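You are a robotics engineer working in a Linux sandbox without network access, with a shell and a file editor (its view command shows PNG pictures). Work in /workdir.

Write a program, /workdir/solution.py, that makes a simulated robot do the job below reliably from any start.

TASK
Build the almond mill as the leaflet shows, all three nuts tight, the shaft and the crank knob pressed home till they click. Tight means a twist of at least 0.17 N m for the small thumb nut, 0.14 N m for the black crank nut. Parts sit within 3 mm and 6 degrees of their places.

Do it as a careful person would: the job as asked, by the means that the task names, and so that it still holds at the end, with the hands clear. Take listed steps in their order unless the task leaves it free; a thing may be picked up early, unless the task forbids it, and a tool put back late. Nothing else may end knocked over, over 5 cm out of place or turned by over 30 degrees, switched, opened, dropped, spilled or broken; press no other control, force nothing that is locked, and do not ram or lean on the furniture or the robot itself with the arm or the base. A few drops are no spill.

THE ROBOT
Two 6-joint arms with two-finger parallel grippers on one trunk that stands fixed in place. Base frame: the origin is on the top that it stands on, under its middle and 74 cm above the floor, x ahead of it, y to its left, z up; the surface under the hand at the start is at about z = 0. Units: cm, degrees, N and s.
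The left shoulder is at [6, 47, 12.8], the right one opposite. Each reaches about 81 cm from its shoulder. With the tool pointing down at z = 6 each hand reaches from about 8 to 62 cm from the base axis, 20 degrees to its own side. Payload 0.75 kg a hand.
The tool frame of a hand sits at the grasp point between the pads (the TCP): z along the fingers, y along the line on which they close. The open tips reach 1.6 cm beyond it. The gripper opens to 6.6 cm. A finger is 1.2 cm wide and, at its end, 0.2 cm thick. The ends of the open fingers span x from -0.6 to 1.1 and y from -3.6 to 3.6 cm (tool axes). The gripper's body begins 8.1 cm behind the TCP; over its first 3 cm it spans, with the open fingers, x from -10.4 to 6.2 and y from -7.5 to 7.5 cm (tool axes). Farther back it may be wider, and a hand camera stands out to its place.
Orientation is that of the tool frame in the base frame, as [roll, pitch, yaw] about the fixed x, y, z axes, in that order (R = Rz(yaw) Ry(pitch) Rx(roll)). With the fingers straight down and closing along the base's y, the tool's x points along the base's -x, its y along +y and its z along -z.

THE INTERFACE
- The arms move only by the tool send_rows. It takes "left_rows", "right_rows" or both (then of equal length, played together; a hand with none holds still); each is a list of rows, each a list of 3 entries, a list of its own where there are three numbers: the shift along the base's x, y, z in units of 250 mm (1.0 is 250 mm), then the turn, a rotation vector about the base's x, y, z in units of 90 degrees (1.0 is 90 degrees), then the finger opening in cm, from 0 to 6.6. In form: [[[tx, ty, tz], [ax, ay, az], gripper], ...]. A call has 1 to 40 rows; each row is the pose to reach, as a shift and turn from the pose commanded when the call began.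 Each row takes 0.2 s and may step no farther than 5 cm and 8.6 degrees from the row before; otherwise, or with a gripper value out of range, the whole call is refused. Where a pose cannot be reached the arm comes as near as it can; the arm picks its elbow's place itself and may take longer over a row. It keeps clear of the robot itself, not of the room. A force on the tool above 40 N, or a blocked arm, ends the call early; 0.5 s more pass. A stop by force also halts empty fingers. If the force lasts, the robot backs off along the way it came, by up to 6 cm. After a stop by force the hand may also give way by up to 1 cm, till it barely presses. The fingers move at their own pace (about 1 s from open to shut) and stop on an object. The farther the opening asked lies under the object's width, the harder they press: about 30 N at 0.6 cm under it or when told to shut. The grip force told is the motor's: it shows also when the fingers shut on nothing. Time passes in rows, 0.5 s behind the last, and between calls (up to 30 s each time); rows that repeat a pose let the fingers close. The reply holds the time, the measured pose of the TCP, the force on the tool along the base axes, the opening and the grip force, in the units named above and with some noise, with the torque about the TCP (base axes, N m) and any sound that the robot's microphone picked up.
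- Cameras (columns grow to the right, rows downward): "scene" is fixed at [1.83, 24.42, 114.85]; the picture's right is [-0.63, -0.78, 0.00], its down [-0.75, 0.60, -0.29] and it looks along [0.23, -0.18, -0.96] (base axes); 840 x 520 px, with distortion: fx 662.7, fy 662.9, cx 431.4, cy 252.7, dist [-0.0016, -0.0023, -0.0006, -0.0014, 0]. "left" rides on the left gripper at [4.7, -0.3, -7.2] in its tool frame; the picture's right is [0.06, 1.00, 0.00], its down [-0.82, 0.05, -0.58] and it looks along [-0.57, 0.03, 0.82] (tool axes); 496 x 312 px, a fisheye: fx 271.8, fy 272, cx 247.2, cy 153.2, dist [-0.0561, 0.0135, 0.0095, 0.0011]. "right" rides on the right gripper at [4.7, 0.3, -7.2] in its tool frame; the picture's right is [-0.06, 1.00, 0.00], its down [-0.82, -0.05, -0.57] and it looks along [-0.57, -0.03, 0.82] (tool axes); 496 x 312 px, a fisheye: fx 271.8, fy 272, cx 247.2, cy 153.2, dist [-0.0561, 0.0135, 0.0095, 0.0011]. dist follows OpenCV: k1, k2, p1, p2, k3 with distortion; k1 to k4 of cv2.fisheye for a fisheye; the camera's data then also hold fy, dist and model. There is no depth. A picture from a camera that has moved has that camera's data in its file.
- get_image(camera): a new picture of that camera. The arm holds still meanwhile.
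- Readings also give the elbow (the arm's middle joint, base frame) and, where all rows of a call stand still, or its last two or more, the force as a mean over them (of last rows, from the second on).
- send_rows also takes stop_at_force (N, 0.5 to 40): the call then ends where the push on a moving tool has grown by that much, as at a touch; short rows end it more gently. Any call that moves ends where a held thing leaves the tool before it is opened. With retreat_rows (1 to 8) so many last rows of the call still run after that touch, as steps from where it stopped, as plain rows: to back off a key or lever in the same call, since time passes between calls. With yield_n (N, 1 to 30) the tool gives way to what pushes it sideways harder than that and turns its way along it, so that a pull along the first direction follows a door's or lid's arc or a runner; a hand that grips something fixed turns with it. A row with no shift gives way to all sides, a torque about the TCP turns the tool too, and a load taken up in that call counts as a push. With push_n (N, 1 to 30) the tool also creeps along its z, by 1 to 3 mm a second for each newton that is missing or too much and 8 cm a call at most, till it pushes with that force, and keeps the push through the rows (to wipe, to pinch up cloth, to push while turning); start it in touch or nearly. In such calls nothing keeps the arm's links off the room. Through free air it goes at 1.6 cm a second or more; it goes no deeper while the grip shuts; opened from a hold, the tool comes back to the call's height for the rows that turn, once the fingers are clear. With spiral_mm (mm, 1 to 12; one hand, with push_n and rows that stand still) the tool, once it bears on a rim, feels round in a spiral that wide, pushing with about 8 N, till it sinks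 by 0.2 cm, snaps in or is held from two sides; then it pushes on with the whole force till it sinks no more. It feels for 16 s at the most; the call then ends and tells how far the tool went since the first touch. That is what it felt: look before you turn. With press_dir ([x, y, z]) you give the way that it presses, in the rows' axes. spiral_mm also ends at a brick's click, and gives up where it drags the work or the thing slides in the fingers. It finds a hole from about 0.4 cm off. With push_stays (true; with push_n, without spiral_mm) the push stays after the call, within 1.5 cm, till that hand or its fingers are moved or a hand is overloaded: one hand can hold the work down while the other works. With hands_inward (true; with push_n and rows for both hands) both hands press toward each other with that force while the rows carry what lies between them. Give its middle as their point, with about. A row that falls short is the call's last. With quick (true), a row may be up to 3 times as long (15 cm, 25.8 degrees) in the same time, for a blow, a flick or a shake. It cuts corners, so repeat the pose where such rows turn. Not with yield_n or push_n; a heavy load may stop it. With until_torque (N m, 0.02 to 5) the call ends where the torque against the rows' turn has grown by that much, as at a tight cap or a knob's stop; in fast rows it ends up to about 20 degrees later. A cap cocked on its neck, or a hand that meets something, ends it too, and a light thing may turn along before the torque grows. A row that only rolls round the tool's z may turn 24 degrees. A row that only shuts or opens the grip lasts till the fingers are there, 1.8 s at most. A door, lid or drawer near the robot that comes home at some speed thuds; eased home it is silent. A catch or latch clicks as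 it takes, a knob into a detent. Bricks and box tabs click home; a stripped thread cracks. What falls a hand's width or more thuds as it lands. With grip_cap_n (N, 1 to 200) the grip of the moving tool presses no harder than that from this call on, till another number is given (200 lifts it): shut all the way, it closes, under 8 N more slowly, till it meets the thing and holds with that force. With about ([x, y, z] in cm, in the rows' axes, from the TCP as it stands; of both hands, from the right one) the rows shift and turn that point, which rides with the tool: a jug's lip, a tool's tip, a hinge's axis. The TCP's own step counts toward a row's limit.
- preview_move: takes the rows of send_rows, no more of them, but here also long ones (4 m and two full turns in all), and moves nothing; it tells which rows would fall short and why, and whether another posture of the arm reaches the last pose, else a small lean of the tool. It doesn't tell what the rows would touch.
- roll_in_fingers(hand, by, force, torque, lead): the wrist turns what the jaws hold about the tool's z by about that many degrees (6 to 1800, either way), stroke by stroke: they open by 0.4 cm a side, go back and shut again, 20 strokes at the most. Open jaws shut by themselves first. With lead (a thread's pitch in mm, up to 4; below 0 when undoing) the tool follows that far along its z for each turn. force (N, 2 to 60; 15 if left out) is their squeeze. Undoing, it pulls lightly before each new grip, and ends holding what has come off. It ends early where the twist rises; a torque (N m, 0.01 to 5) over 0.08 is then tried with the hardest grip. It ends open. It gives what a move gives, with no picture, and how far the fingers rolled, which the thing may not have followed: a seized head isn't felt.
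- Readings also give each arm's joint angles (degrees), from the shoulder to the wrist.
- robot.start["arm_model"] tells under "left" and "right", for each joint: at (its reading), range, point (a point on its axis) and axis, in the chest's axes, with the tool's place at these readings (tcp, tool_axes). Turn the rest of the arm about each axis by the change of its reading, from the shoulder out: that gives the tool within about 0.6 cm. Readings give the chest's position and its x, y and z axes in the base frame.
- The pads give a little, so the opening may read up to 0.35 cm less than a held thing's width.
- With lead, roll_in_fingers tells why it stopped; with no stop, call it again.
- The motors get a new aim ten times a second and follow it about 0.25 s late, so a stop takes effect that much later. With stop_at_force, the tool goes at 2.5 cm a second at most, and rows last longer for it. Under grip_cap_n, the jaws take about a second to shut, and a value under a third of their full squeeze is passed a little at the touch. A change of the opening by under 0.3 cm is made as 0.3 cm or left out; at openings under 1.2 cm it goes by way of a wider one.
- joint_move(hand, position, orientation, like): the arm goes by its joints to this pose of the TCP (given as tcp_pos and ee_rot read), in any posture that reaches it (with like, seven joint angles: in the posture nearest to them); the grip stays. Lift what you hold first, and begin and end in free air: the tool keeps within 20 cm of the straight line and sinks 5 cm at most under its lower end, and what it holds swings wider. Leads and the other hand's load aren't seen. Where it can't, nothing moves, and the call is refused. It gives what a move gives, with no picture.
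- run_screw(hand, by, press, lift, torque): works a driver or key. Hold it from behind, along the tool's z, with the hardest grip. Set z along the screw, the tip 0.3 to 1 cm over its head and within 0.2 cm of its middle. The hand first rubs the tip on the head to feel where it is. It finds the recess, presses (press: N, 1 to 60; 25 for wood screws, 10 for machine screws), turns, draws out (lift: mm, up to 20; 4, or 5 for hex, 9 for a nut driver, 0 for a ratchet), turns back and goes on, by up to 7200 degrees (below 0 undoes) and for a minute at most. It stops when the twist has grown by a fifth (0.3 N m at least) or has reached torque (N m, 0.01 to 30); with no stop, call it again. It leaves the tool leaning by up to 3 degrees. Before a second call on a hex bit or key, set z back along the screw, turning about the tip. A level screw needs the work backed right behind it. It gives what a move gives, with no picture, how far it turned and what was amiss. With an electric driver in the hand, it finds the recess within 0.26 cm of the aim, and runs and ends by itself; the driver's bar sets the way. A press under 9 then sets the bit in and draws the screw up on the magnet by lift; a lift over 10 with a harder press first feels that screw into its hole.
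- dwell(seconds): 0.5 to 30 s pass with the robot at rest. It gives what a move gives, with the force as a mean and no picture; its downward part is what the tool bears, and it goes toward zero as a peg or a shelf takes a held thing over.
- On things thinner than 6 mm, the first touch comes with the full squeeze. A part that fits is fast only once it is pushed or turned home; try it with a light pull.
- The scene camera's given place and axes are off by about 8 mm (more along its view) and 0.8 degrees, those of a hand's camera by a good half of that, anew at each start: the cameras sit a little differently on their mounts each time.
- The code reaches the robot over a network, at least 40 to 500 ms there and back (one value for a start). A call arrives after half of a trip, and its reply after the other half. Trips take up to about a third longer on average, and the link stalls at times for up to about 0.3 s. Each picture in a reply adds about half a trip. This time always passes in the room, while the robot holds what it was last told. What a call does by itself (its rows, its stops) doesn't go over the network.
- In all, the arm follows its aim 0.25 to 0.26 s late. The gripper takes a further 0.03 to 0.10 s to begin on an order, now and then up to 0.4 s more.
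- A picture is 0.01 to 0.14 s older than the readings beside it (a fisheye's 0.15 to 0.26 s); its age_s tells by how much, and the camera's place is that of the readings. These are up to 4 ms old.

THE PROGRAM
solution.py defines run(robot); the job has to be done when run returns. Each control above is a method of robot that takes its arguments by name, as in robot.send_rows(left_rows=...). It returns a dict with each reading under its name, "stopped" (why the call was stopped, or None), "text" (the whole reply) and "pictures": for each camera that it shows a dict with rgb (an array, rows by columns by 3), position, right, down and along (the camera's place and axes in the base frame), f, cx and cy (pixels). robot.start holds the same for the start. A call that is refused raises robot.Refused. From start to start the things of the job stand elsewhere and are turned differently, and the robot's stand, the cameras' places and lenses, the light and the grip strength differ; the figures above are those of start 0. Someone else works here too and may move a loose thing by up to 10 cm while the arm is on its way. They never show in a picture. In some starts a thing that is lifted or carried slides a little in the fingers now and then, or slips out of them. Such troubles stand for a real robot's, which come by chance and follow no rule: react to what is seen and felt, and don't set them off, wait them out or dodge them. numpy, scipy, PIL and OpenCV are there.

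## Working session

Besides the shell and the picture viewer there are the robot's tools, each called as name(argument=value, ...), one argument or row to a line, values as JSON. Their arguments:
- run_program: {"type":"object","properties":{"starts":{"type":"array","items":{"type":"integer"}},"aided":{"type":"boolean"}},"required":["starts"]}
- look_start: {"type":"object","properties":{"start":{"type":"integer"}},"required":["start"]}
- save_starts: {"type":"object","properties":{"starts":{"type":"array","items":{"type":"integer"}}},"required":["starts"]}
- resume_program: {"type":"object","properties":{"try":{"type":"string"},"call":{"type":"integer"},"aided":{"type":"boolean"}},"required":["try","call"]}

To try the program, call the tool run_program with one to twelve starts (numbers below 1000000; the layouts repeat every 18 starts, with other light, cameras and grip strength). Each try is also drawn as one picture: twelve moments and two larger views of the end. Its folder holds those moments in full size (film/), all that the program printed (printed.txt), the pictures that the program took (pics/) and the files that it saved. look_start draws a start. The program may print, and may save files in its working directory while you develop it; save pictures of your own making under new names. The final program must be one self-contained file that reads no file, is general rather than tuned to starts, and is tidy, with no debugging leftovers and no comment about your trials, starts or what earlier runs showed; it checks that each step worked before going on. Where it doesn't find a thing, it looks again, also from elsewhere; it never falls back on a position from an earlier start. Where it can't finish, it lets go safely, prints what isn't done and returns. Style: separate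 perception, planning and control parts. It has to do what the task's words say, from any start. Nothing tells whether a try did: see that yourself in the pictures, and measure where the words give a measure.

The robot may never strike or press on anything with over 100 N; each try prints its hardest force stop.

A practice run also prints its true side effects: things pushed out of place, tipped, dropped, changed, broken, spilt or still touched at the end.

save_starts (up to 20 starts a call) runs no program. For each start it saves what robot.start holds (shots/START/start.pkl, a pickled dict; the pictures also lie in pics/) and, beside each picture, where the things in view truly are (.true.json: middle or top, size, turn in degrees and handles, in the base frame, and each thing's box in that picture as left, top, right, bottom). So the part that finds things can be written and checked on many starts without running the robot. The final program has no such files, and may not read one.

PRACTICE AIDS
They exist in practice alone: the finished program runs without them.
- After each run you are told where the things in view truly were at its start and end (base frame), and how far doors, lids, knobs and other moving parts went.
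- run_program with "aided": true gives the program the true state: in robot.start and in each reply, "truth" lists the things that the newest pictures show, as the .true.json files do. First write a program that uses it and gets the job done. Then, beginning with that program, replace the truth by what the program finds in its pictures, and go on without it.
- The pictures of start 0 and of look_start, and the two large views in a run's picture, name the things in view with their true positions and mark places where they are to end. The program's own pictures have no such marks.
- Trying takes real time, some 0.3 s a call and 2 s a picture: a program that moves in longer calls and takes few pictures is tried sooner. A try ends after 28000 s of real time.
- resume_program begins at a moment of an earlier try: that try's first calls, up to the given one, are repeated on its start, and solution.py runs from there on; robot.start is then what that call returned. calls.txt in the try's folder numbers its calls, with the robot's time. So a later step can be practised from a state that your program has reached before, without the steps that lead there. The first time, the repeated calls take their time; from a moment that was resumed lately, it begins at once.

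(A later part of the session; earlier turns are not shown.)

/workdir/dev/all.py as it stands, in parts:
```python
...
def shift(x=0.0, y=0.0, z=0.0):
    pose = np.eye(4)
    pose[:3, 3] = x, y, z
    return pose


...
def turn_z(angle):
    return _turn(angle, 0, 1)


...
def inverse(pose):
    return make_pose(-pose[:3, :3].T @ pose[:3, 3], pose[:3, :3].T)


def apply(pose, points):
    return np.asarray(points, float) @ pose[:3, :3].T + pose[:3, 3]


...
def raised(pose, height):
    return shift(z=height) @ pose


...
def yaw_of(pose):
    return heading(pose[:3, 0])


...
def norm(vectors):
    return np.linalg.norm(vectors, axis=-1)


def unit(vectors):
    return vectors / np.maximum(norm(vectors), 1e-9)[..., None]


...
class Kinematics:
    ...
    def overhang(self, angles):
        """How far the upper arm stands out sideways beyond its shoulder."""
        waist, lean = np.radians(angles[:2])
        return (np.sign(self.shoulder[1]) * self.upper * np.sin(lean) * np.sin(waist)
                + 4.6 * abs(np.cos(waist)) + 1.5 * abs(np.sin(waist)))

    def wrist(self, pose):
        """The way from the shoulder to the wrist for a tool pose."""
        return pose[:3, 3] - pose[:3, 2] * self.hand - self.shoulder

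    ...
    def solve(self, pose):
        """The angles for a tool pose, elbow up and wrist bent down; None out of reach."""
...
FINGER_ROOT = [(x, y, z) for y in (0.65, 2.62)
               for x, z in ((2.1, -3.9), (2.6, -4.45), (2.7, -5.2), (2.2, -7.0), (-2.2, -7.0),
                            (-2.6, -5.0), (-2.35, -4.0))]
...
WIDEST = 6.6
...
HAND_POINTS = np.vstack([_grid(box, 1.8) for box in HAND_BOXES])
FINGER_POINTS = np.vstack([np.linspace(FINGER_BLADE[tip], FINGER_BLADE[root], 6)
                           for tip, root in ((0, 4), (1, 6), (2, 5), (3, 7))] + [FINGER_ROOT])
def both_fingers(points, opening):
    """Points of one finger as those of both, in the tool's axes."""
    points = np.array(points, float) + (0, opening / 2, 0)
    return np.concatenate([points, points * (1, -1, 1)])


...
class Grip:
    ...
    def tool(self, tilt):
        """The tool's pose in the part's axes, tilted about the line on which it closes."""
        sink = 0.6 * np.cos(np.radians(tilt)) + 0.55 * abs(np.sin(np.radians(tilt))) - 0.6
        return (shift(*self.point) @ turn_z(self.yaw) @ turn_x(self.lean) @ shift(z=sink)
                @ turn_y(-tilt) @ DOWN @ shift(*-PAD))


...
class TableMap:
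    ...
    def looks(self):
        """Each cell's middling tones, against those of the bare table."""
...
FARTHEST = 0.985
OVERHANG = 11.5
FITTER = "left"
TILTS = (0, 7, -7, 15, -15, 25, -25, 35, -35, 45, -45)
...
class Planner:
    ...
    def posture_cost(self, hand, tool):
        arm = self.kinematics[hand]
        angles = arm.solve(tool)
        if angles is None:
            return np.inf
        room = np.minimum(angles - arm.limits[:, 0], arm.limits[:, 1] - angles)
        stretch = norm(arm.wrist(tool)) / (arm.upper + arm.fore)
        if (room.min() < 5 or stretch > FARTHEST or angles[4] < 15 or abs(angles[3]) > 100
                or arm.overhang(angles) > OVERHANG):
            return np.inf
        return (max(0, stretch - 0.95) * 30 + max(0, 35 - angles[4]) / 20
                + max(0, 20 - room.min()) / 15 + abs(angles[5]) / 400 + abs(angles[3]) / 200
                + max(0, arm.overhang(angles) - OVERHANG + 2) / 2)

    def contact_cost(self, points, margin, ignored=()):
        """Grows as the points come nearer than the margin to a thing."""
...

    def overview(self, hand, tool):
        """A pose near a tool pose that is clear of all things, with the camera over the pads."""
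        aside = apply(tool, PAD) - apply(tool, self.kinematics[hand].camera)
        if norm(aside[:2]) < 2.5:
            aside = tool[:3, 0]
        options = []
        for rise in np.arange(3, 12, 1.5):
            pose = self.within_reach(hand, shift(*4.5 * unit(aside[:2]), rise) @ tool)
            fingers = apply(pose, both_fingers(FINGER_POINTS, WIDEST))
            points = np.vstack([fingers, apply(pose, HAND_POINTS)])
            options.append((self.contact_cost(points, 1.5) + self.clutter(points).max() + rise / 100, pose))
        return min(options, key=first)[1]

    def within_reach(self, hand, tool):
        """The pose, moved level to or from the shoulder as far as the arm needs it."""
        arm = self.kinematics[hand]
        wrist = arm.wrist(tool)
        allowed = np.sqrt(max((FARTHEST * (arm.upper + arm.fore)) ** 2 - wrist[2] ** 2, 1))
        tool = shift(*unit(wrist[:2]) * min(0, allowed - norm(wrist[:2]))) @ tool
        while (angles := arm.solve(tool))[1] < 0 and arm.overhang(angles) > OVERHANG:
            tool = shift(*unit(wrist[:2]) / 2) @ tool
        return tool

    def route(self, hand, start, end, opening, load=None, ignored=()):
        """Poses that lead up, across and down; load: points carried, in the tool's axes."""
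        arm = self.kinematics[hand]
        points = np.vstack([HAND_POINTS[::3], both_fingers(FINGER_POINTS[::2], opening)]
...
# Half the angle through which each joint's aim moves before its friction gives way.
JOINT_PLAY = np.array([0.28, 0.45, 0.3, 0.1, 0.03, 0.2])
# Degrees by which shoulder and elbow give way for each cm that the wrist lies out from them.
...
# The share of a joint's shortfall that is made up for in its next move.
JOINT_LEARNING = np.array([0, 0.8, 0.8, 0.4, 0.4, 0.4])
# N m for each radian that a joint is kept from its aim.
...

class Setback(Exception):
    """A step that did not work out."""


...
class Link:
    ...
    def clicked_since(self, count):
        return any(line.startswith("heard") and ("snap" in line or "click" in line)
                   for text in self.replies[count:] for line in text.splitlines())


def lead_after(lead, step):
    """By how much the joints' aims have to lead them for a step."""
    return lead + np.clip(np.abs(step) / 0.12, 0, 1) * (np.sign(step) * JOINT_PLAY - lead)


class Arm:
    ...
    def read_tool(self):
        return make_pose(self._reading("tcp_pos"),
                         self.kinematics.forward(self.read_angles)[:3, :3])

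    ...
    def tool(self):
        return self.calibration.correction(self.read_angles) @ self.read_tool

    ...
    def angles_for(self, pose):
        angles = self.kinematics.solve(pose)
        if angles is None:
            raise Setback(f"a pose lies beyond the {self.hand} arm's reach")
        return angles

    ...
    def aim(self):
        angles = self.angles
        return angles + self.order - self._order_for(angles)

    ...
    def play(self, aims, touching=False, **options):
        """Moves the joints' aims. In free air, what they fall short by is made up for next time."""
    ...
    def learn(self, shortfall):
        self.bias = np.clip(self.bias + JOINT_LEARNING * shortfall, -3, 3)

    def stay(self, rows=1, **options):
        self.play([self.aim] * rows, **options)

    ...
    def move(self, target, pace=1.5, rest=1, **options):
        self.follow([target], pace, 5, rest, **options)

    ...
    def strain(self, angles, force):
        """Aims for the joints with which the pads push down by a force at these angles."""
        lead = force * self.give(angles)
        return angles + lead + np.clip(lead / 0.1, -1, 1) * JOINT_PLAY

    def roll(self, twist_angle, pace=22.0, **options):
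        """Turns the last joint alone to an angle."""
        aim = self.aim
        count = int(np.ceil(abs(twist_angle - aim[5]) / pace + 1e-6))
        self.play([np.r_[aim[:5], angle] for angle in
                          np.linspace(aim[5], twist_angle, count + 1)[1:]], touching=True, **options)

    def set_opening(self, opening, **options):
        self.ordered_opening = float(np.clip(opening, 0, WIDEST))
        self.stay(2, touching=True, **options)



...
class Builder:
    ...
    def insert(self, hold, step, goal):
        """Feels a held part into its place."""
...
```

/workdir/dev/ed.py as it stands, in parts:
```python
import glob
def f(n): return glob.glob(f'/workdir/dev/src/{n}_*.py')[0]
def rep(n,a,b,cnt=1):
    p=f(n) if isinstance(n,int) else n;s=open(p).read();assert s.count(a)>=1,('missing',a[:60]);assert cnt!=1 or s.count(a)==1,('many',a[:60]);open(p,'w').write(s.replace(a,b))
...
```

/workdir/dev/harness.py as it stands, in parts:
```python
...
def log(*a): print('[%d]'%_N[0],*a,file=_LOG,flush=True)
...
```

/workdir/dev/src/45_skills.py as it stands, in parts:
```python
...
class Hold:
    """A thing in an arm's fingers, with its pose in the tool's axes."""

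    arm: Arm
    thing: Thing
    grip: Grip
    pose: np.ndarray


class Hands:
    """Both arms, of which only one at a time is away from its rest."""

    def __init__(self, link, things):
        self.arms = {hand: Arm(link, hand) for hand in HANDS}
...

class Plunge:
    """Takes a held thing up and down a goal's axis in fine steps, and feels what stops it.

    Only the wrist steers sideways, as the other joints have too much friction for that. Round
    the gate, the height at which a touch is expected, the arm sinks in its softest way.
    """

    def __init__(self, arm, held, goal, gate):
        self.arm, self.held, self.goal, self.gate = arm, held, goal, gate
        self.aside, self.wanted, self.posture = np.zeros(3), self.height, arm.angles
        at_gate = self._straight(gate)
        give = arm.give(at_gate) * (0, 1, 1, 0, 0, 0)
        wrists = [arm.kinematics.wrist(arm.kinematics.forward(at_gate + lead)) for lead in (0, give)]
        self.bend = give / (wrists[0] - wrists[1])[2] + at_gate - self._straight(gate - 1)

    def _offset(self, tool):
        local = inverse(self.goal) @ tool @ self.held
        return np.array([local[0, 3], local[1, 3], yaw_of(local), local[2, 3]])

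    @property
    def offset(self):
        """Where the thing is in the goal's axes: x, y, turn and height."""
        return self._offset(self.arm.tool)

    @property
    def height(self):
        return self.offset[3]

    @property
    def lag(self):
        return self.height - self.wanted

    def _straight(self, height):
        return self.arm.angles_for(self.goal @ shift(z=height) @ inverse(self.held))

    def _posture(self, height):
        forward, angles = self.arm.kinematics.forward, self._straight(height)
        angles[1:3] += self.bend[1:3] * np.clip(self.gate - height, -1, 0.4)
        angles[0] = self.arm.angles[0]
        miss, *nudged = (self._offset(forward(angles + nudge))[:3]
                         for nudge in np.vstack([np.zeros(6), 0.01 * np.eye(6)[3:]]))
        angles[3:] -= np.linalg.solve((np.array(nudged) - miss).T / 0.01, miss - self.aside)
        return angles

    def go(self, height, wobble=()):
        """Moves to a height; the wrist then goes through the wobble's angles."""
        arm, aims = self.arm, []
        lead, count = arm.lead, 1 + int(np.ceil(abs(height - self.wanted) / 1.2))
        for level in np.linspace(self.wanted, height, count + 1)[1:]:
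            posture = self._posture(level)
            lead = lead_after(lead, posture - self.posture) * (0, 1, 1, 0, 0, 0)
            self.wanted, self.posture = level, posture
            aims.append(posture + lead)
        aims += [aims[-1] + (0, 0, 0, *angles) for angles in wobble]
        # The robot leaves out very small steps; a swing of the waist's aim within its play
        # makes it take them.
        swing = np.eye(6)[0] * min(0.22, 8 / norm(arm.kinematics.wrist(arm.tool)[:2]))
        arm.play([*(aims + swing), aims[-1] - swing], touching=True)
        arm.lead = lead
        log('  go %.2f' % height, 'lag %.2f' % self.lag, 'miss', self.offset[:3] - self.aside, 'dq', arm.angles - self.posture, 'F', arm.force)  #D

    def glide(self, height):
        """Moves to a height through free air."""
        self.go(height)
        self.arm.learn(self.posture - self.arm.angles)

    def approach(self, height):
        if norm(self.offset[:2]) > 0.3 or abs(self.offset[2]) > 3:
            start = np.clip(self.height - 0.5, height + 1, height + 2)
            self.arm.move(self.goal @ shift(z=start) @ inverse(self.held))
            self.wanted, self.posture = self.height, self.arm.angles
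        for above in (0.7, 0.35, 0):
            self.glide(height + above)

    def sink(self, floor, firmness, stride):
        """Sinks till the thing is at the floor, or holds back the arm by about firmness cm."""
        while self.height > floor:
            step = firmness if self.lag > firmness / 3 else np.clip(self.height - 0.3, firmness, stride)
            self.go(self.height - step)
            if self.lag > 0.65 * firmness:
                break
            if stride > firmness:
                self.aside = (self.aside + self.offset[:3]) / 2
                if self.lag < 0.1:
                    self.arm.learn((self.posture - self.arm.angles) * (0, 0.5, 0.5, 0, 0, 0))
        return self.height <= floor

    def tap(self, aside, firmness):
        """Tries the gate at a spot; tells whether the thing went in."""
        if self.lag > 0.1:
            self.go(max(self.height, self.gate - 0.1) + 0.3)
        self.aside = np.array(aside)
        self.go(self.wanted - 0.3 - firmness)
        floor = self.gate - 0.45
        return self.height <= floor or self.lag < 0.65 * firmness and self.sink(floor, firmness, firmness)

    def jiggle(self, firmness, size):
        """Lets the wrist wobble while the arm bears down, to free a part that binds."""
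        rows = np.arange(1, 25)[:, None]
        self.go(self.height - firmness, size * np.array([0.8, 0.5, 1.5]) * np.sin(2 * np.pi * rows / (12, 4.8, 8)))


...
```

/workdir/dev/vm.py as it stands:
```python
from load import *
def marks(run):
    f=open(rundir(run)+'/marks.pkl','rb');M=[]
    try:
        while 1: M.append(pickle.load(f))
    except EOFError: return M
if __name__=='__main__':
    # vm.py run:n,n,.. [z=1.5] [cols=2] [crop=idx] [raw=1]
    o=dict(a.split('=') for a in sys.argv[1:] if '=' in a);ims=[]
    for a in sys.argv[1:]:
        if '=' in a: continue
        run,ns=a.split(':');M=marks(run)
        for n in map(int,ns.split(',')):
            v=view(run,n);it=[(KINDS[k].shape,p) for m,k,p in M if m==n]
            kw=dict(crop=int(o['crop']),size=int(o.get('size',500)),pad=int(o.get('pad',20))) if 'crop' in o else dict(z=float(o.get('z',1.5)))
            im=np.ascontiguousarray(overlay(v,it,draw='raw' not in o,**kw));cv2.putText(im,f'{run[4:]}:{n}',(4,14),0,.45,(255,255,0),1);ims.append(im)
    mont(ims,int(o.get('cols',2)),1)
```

View /workdir/runs/026_start40/film.png

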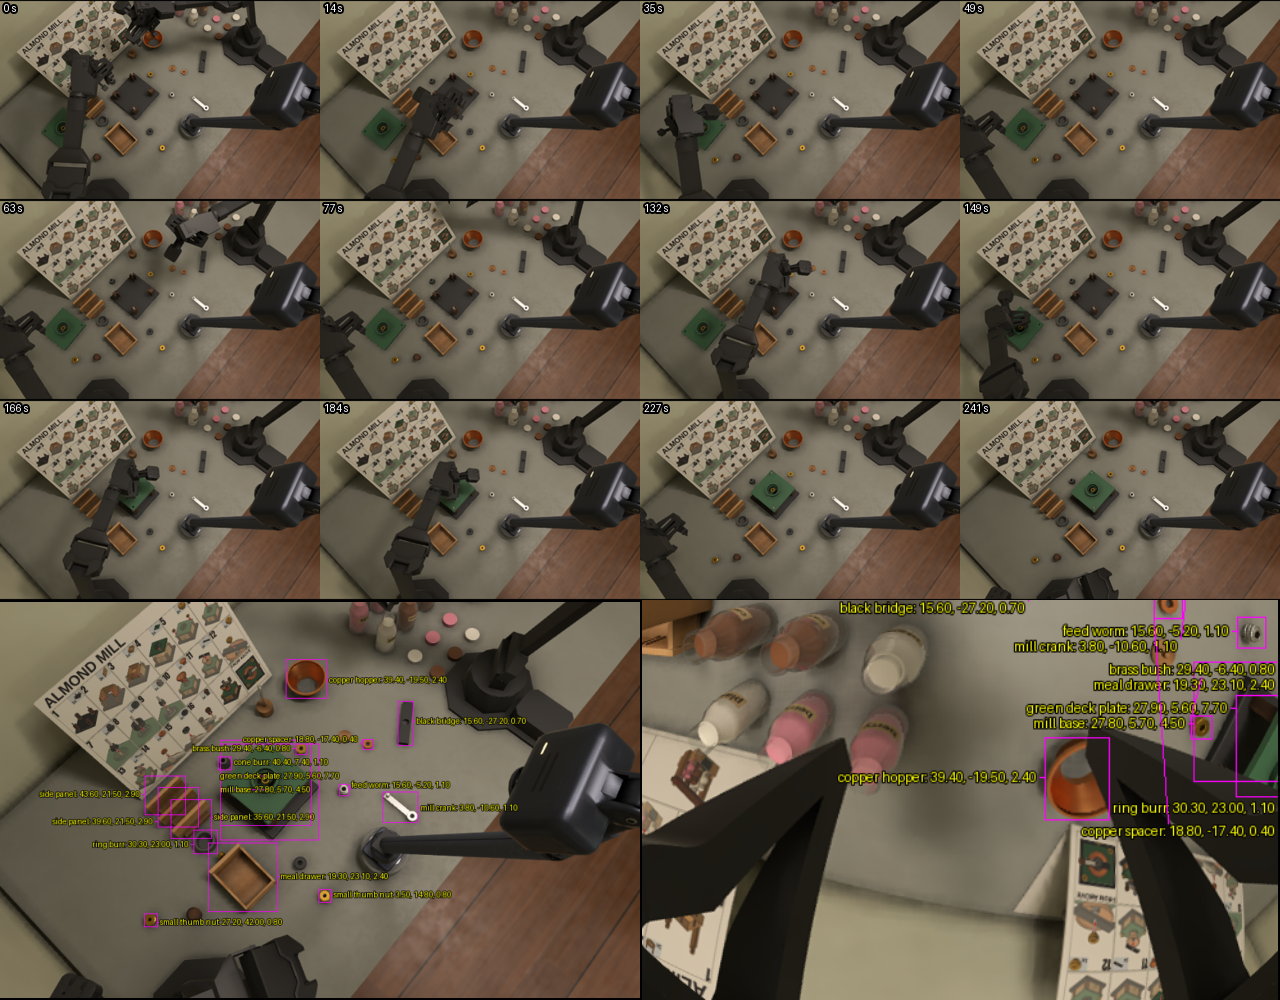

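```bash
cd /workdir/dev; cp -r src src_026; cat ed.py; python3 - <<'E'
import sys;sys.path.insert(0,'/workdir/dev')
from ed import *
# ---------------- planning
rep(30,'''OVERHANG = 11.5
''','''# How far arm and hand may stand out sideways beyond the shoulder, where no camera looks.
OVERHANG = 11.5
''')
rep(30,'''                or arm.overhang(angles) > OVERHANG):
            return np.inf
        return (max(0, stretch - 0.95) * 30 + max(0, 35 - angles[4]) / 20''','''                or max(arm.overhang(angles), arm.hand_overhang(tool)) > OVERHANG):
            return np.inf
        return (max(0, stretch - 0.89) ** 2 * 400 + max(0, 35 - angles[4]) / 20''')
span(30,'    def overview(','    def within_reach(','''    def overview(self, hand, tool):
        """A pose above a tool pose, clear of all things, that shows the pads' place from the side."""
        options = []
        for turn, rise in itertools.product((75, -75, 45, -45, 0), np.arange(3, 12, 1.5)):
            pose = self.within_reach(hand, raised(tool, rise) @ turn_z(turn))
            points = apply(pose, np.vstack([both_fingers(FINGER_POINTS, WIDEST), HAND_POINTS]))
            options.append((self.contact_cost(points, 1.5) + self.clutter(points).max() + rise / 100
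                            - abs(turn) / 400 + min(self.posture_cost(hand, pose), 20) / 10, pose))
        return min(options, key=first)[1]

    def twist_range(self, hand, tool, opening):
        """The longest span of the last joint's angles in which the hand touches nothing."""
        arm = self.kinematics[hand]
        angles = arm.solve(tool)

        def free(twist_angle):
            points = apply(arm.forward(np.r_[angles[:5], twist_angle]),
                           np.vstack([HAND_POINTS, both_fingers(FINGER_ROOT, opening)]))
            return self.contact_cost(points, 1.0) == 0

        twists = np.linspace(*(arm.limits[5] + (22, -22)), 32)
        span = max((list(run) for clear, run in itertools.groupby(twists, free) if clear),
                   key=len, default=twists)
        return span[0], span[-1]

''')
rep(30,'''            tool = shift(*unit(wrist[:2]) / 2) @ tool
        return tool
''','''            tool = shift(*unit(wrist[:2]) / 2) @ tool
        return shift(y=np.sign(arm.shoulder[1]) * min(0, OVERHANG - arm.hand_overhang(tool))) @ tool
''')
rep(15,'''    def wrist(self, pose):''','''    def hand_overhang(self, pose):
        return (np.sign(self.shoulder[1]) * (apply(pose, HAND_POINTS)[:, 1] - self.shoulder[1])).max()

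    def wrist(self, pose):''')
# ---------------- control
rep(40,'[0.28, 0.45, 0.3, 0.1, 0.03, 0.2]','[0.28, 0.58, 0.36, 0.1, 0.03, 0.2]')
rep(40,'[0, 0.8, 0.8, 0.4, 0.4, 0.4]','[0, 0.2, 0.2, 0.15, 0.15, 0.15]')
rep(40,'''

class Setback''','''# N cm of the shoulder's friction that show in the force read while the arm sinks.
SHOULDER_FRICTION = 115


class Setback''')
rep(40,'''    @property
    def torque(self):''','''    @property
    def bearing(self):
        """N with which the sinking tool bears on something, as told by the shoulder's load."""
        lever, force = self.read_tool[:3, 3] - self.kinematics.shoulder, self.force
        reach = norm(lever[:2])
        return force[2] - (force[:2] @ lever[:2] / reach * lever[2] + SHOULDER_FRICTION) / reach

    @property
    def torque(self):''')
rep(40,'''        self.bias = np.clip(self.bias + JOINT_LEARNING * shortfall, -3, 3)''','''        self.bias = self.bias + JOINT_LEARNING * np.clip(shortfall, -0.5, 0.5)''')
# ---------------- skills
rep(45,'''    pose: np.ndarray

''','''    pose: np.ndarray

    @property
    def gone(self):
        return self.arm.opening < 0.4 * self.grip.width

''')
s=open('src/45_skills.py').read();s=s[:s.index('class Plunge')]+'''class Plunge:
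    """Takes a held thing up and down a goal's axis in fine steps, and feels what stops it.

    Only the wrist steers sideways, as the other joints have too much friction for that. Round
    the gate, the height at which a touch is expected, the arm sinks in its softest way.
    """

    def __init__(self, arm, held, goal, gate=0.0):
        self.arm, self.held, self.goal, self.gate = arm, held, goal, gate
        self.aside, self.wanted, self.posture = np.zeros(3), self.height, arm.angles
        self.error, self.free_bearing, self.glides = np.zeros(4), 0.0, 0.7
        at_gate = self._straight(gate)
        give = arm.give(at_gate) * (0, 1, 1, 0, 0, 0)
        wrists = [arm.kinematics.wrist(arm.kinematics.forward(at_gate + lead)) for lead in (0, give)]
        self.bend = give / (wrists[0] - wrists[1])[2] + at_gate - self._straight(gate - 1)

    def _offset(self, tool):
        local = inverse(self.goal) @ tool @ self.held
        return np.array([local[0, 3], local[1, 3], yaw_of(local), local[2, 3]])

    @property
    def offset(self):
        """Where the thing is in the goal's axes: x, y, turn and height."""
        return self._offset(self.arm.tool)

    @property
    def height(self):
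        return self.offset[3]

    @property
    def bearing(self):
        return self.arm.bearing - self.free_bearing

    def _straight(self, height):
        return self.arm.angles_for(self.goal @ shift(z=height) @ inverse(self.held))

    def _posture(self, height):
        forward, angles = self.arm.kinematics.forward, self._straight(height - self.error[3])
        angles[1:3] += self.bend[1:3] * np.clip(self.gate - height, -1, 0.6)
        angles[0] = self.arm.angles[0]
        miss, *nudged = (self._offset(forward(angles + nudge))[:3]
                         for nudge in np.vstack([np.zeros(6), 0.01 * np.eye(6)[3:]]))
        angles[3:] -= np.linalg.solve((np.array(nudged) - miss).T / 0.01,
                                      miss + self.error[:3] - self.aside)
        return angles

    def go(self, height, wobble=()):
        """Moves to a height; the wrist then goes through the wobble's angles."""
        arm, aims = self.arm, []
        lead, count = arm.lead, 1 + int(np.ceil(abs(height - self.wanted) / 1.2))
        for level in np.linspace(self.wanted, height, count + 1)[1:]:
            posture = self._posture(level)
            lead = lead_after(lead, posture - self.posture) * (0, 1, 1, 0, 0, 0)
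            self.wanted, self.posture = level, posture
            aims.append(posture + lead)
        aims += [aims[-1] + (0, 0, 0, *angles) for angles in wobble]
        # The robot leaves out very small steps; a swing of the waist's aim within its play
        # makes it take them.
        swing = np.eye(6)[0] * min(0.22, 8 / norm(arm.kinematics.wrist(arm.tool)[:2]))
        arm.play([*(aims + swing), aims[-1] - swing], touching=True)
        arm.lead = lead
        log('  go %.2f' % height, 'lag %.2f' % (self.height - height), 'bear %.1f' % self.bearing, 'miss', self.offset[:3] - self.aside, 'err', self.error)  #D

    def glide(self, height):
        """Sinks to a height through free air, and learns how the arm strays in that."""
        before = self.height
        self.go(height)
        if self.height < before - 0.15 and self.bearing < 2:
            self.glides += 1
            self.error += (self.offset - (*self.aside, height)) / self.glides
            self.free_bearing += np.clip(self.bearing, -1.5, 1) / (self.glides + 1)

    def approach(self, height):
        if norm(self.offset[:2]) > 0.3 or abs(self.offset[2]) > 3:
            start = np.clip(self.height - 0.5, height + 1.5, height + 2)
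            self.arm.move(self.goal @ shift(z=start) @ inverse(self.held))
            self.wanted, self.posture = self.height, self.arm.angles
        for above in (0.9, 0.45, 0):
            self.glide(height + above)

    def sink(self, floor, firmness, stride=0.9):
        """Sinks till the thing bears with firmness N; tells whether it got to the floor instead."""
        for _ in range(40):
            if self.height <= floor:
                return True
            if self.bearing > firmness or self.height - self.wanted > 1.2:
                return False
            strained = self.height - self.wanted > 0.2 and self.bearing > 0.5
            step = 0.2 if strained else np.clip(self.wanted - max(floor, 0), 0.3, stride)
            self.go(self.wanted - step)
        return False

    def back_off(self, aside):
        """Lifts the thing off what it bears on, and holds it over another spot."""
        level = self.height
        self.go(level + 0.8)
        self.aside = np.array(aside)
        self.glide(level + 0.35)

    def jiggle(self, size):
        """Lets the wrist wobble while the arm bears down, to free a part that binds."""
        rows = np.arange(1, 25)[:, None]
        wobble = size * np.array([0.8, 0.5, 1.5]) * np.sin(2 * np.pi * rows / (12, 4.8, 8))
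        self.go(self.height - 0.35, wobble)


def press(arm, most=28):
    """Pushes down ever harder, up to most N; tells whether something was heard to click."""
    angles, height, heard = arm.angles, arm.tool[2, 3], len(arm.link.replies)
    for force in np.arange(7, most + 1, 3):
        arm.play([arm.strain(angles, force)] * 3, touching=True)
        log('  press', force, arm.tool[:3, 3], 'bear %.1f' % arm.bearing)  #D
        if arm.link.clicked_since(heard) or arm.tool[2, 3] < height - 0.7:
            break
    arm.play([arm.angles] * 2, touching=True)
    return arm.link.clicked_since(heard)


class Spanner:
    """Runs a nut down its thread with the fingers, stroke by stroke, and tightens it."""

    LIGHT_GRIP = 18
    FRICTION = 0.1

    def __init__(self, arm, tool, width, twists):
        self.arm, self.width, (self.low, self.high) = arm, width, twists
        self.posture = arm.angles_for(tool)

    def _at(self, twist_angle):
        return np.r_[self.posture[:5], twist_angle]

    def _let_go(self):
        self.arm.play([self._at(self.arm.angles[5])], touching=True)
        self.arm.set_opening(self.width + 1.1)

    def _stroke(self, step, push):
        """One turn of the wrist with a light grip; tells whether it met resistance."""
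        arm = self.arm
        arm.roll(self.low)
        arm.set_opening(0, grip_cap_n=self.LIGHT_GRIP)
        if push:
            arm.play([arm.strain(self._at(self.low), 3)], touching=True)
        while arm.aim[5] < self.high - 25:
            arm.roll(min(arm.aim[5] + step, self.high - 20))
            log('  screw aim %.0f Tz %.2f' % (arm.aim[5], arm.torque), (arm.tool - arm.kinematics.forward(self.posture))[:3, 3], arm.opening)  #D
            if arm.torque > self.FRICTION + 0.065 and self._steady_torque() > 0.05:
                return True
        return False

    def _steady_torque(self):
        self.arm.stay(4, touching=True)
        return self.arm.torque - self.FRICTION

    def _tighten(self, torque):
        arm = self.arm
        self._let_go()
        arm.set_opening(0, grip_cap_n=200)
        for _ in range(8):
            arm.roll(arm.aim[5] + 3)
            log('  tighten aim %.1f lag %.2f Tz %.2f' % (arm.aim[5], arm.aim[5] - arm.angles[5], arm.torque), (arm.tool - arm.kinematics.forward(self.posture))[:3, 3], arm.opening)  #D
            if arm.torque - self.FRICTION > torque + 0.09:
                return True
        return False

    def screw(self, torque):
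        """Tells whether the nut became tight."""
        for stroke in range(16):
            self._let_go()
            if self._stroke(55 if stroke < 3 else 18, stroke % 8 < 2) and self._tighten(torque):
                self._let_go()
                return True
        return False

'''
open('src/45_skills.py','w').write(s)
E
python3 vm.py 026_start21:87,89,120 026_start38:126,128,59 crop=0 size=520 cols=3 pad=4
```

```text
import glob
def f(n): return glob.glob(f'/workdir/dev/src/{n}_*.py')[0]
def rep(n,a,b,cnt=1):
    p=f(n) if isinstance(n,int) else n;s=open(p).read();assert s.count(a)>=1,('missing',a[:60]);assert cnt!=1 or s.count(a)==1,('many',a[:60]);open(p,'w').write(s.replace(a,b))
def span(n,a,b,new):
    p=f(n) if isinstance(n,int) else n;s=open(p).read();assert s.count(a)==1,(s.count(a),a);i=s.index(a);j=s.index(b,i+1) if b else len(s);open(p,'w').write(s[:i]+new+s[j:])
```

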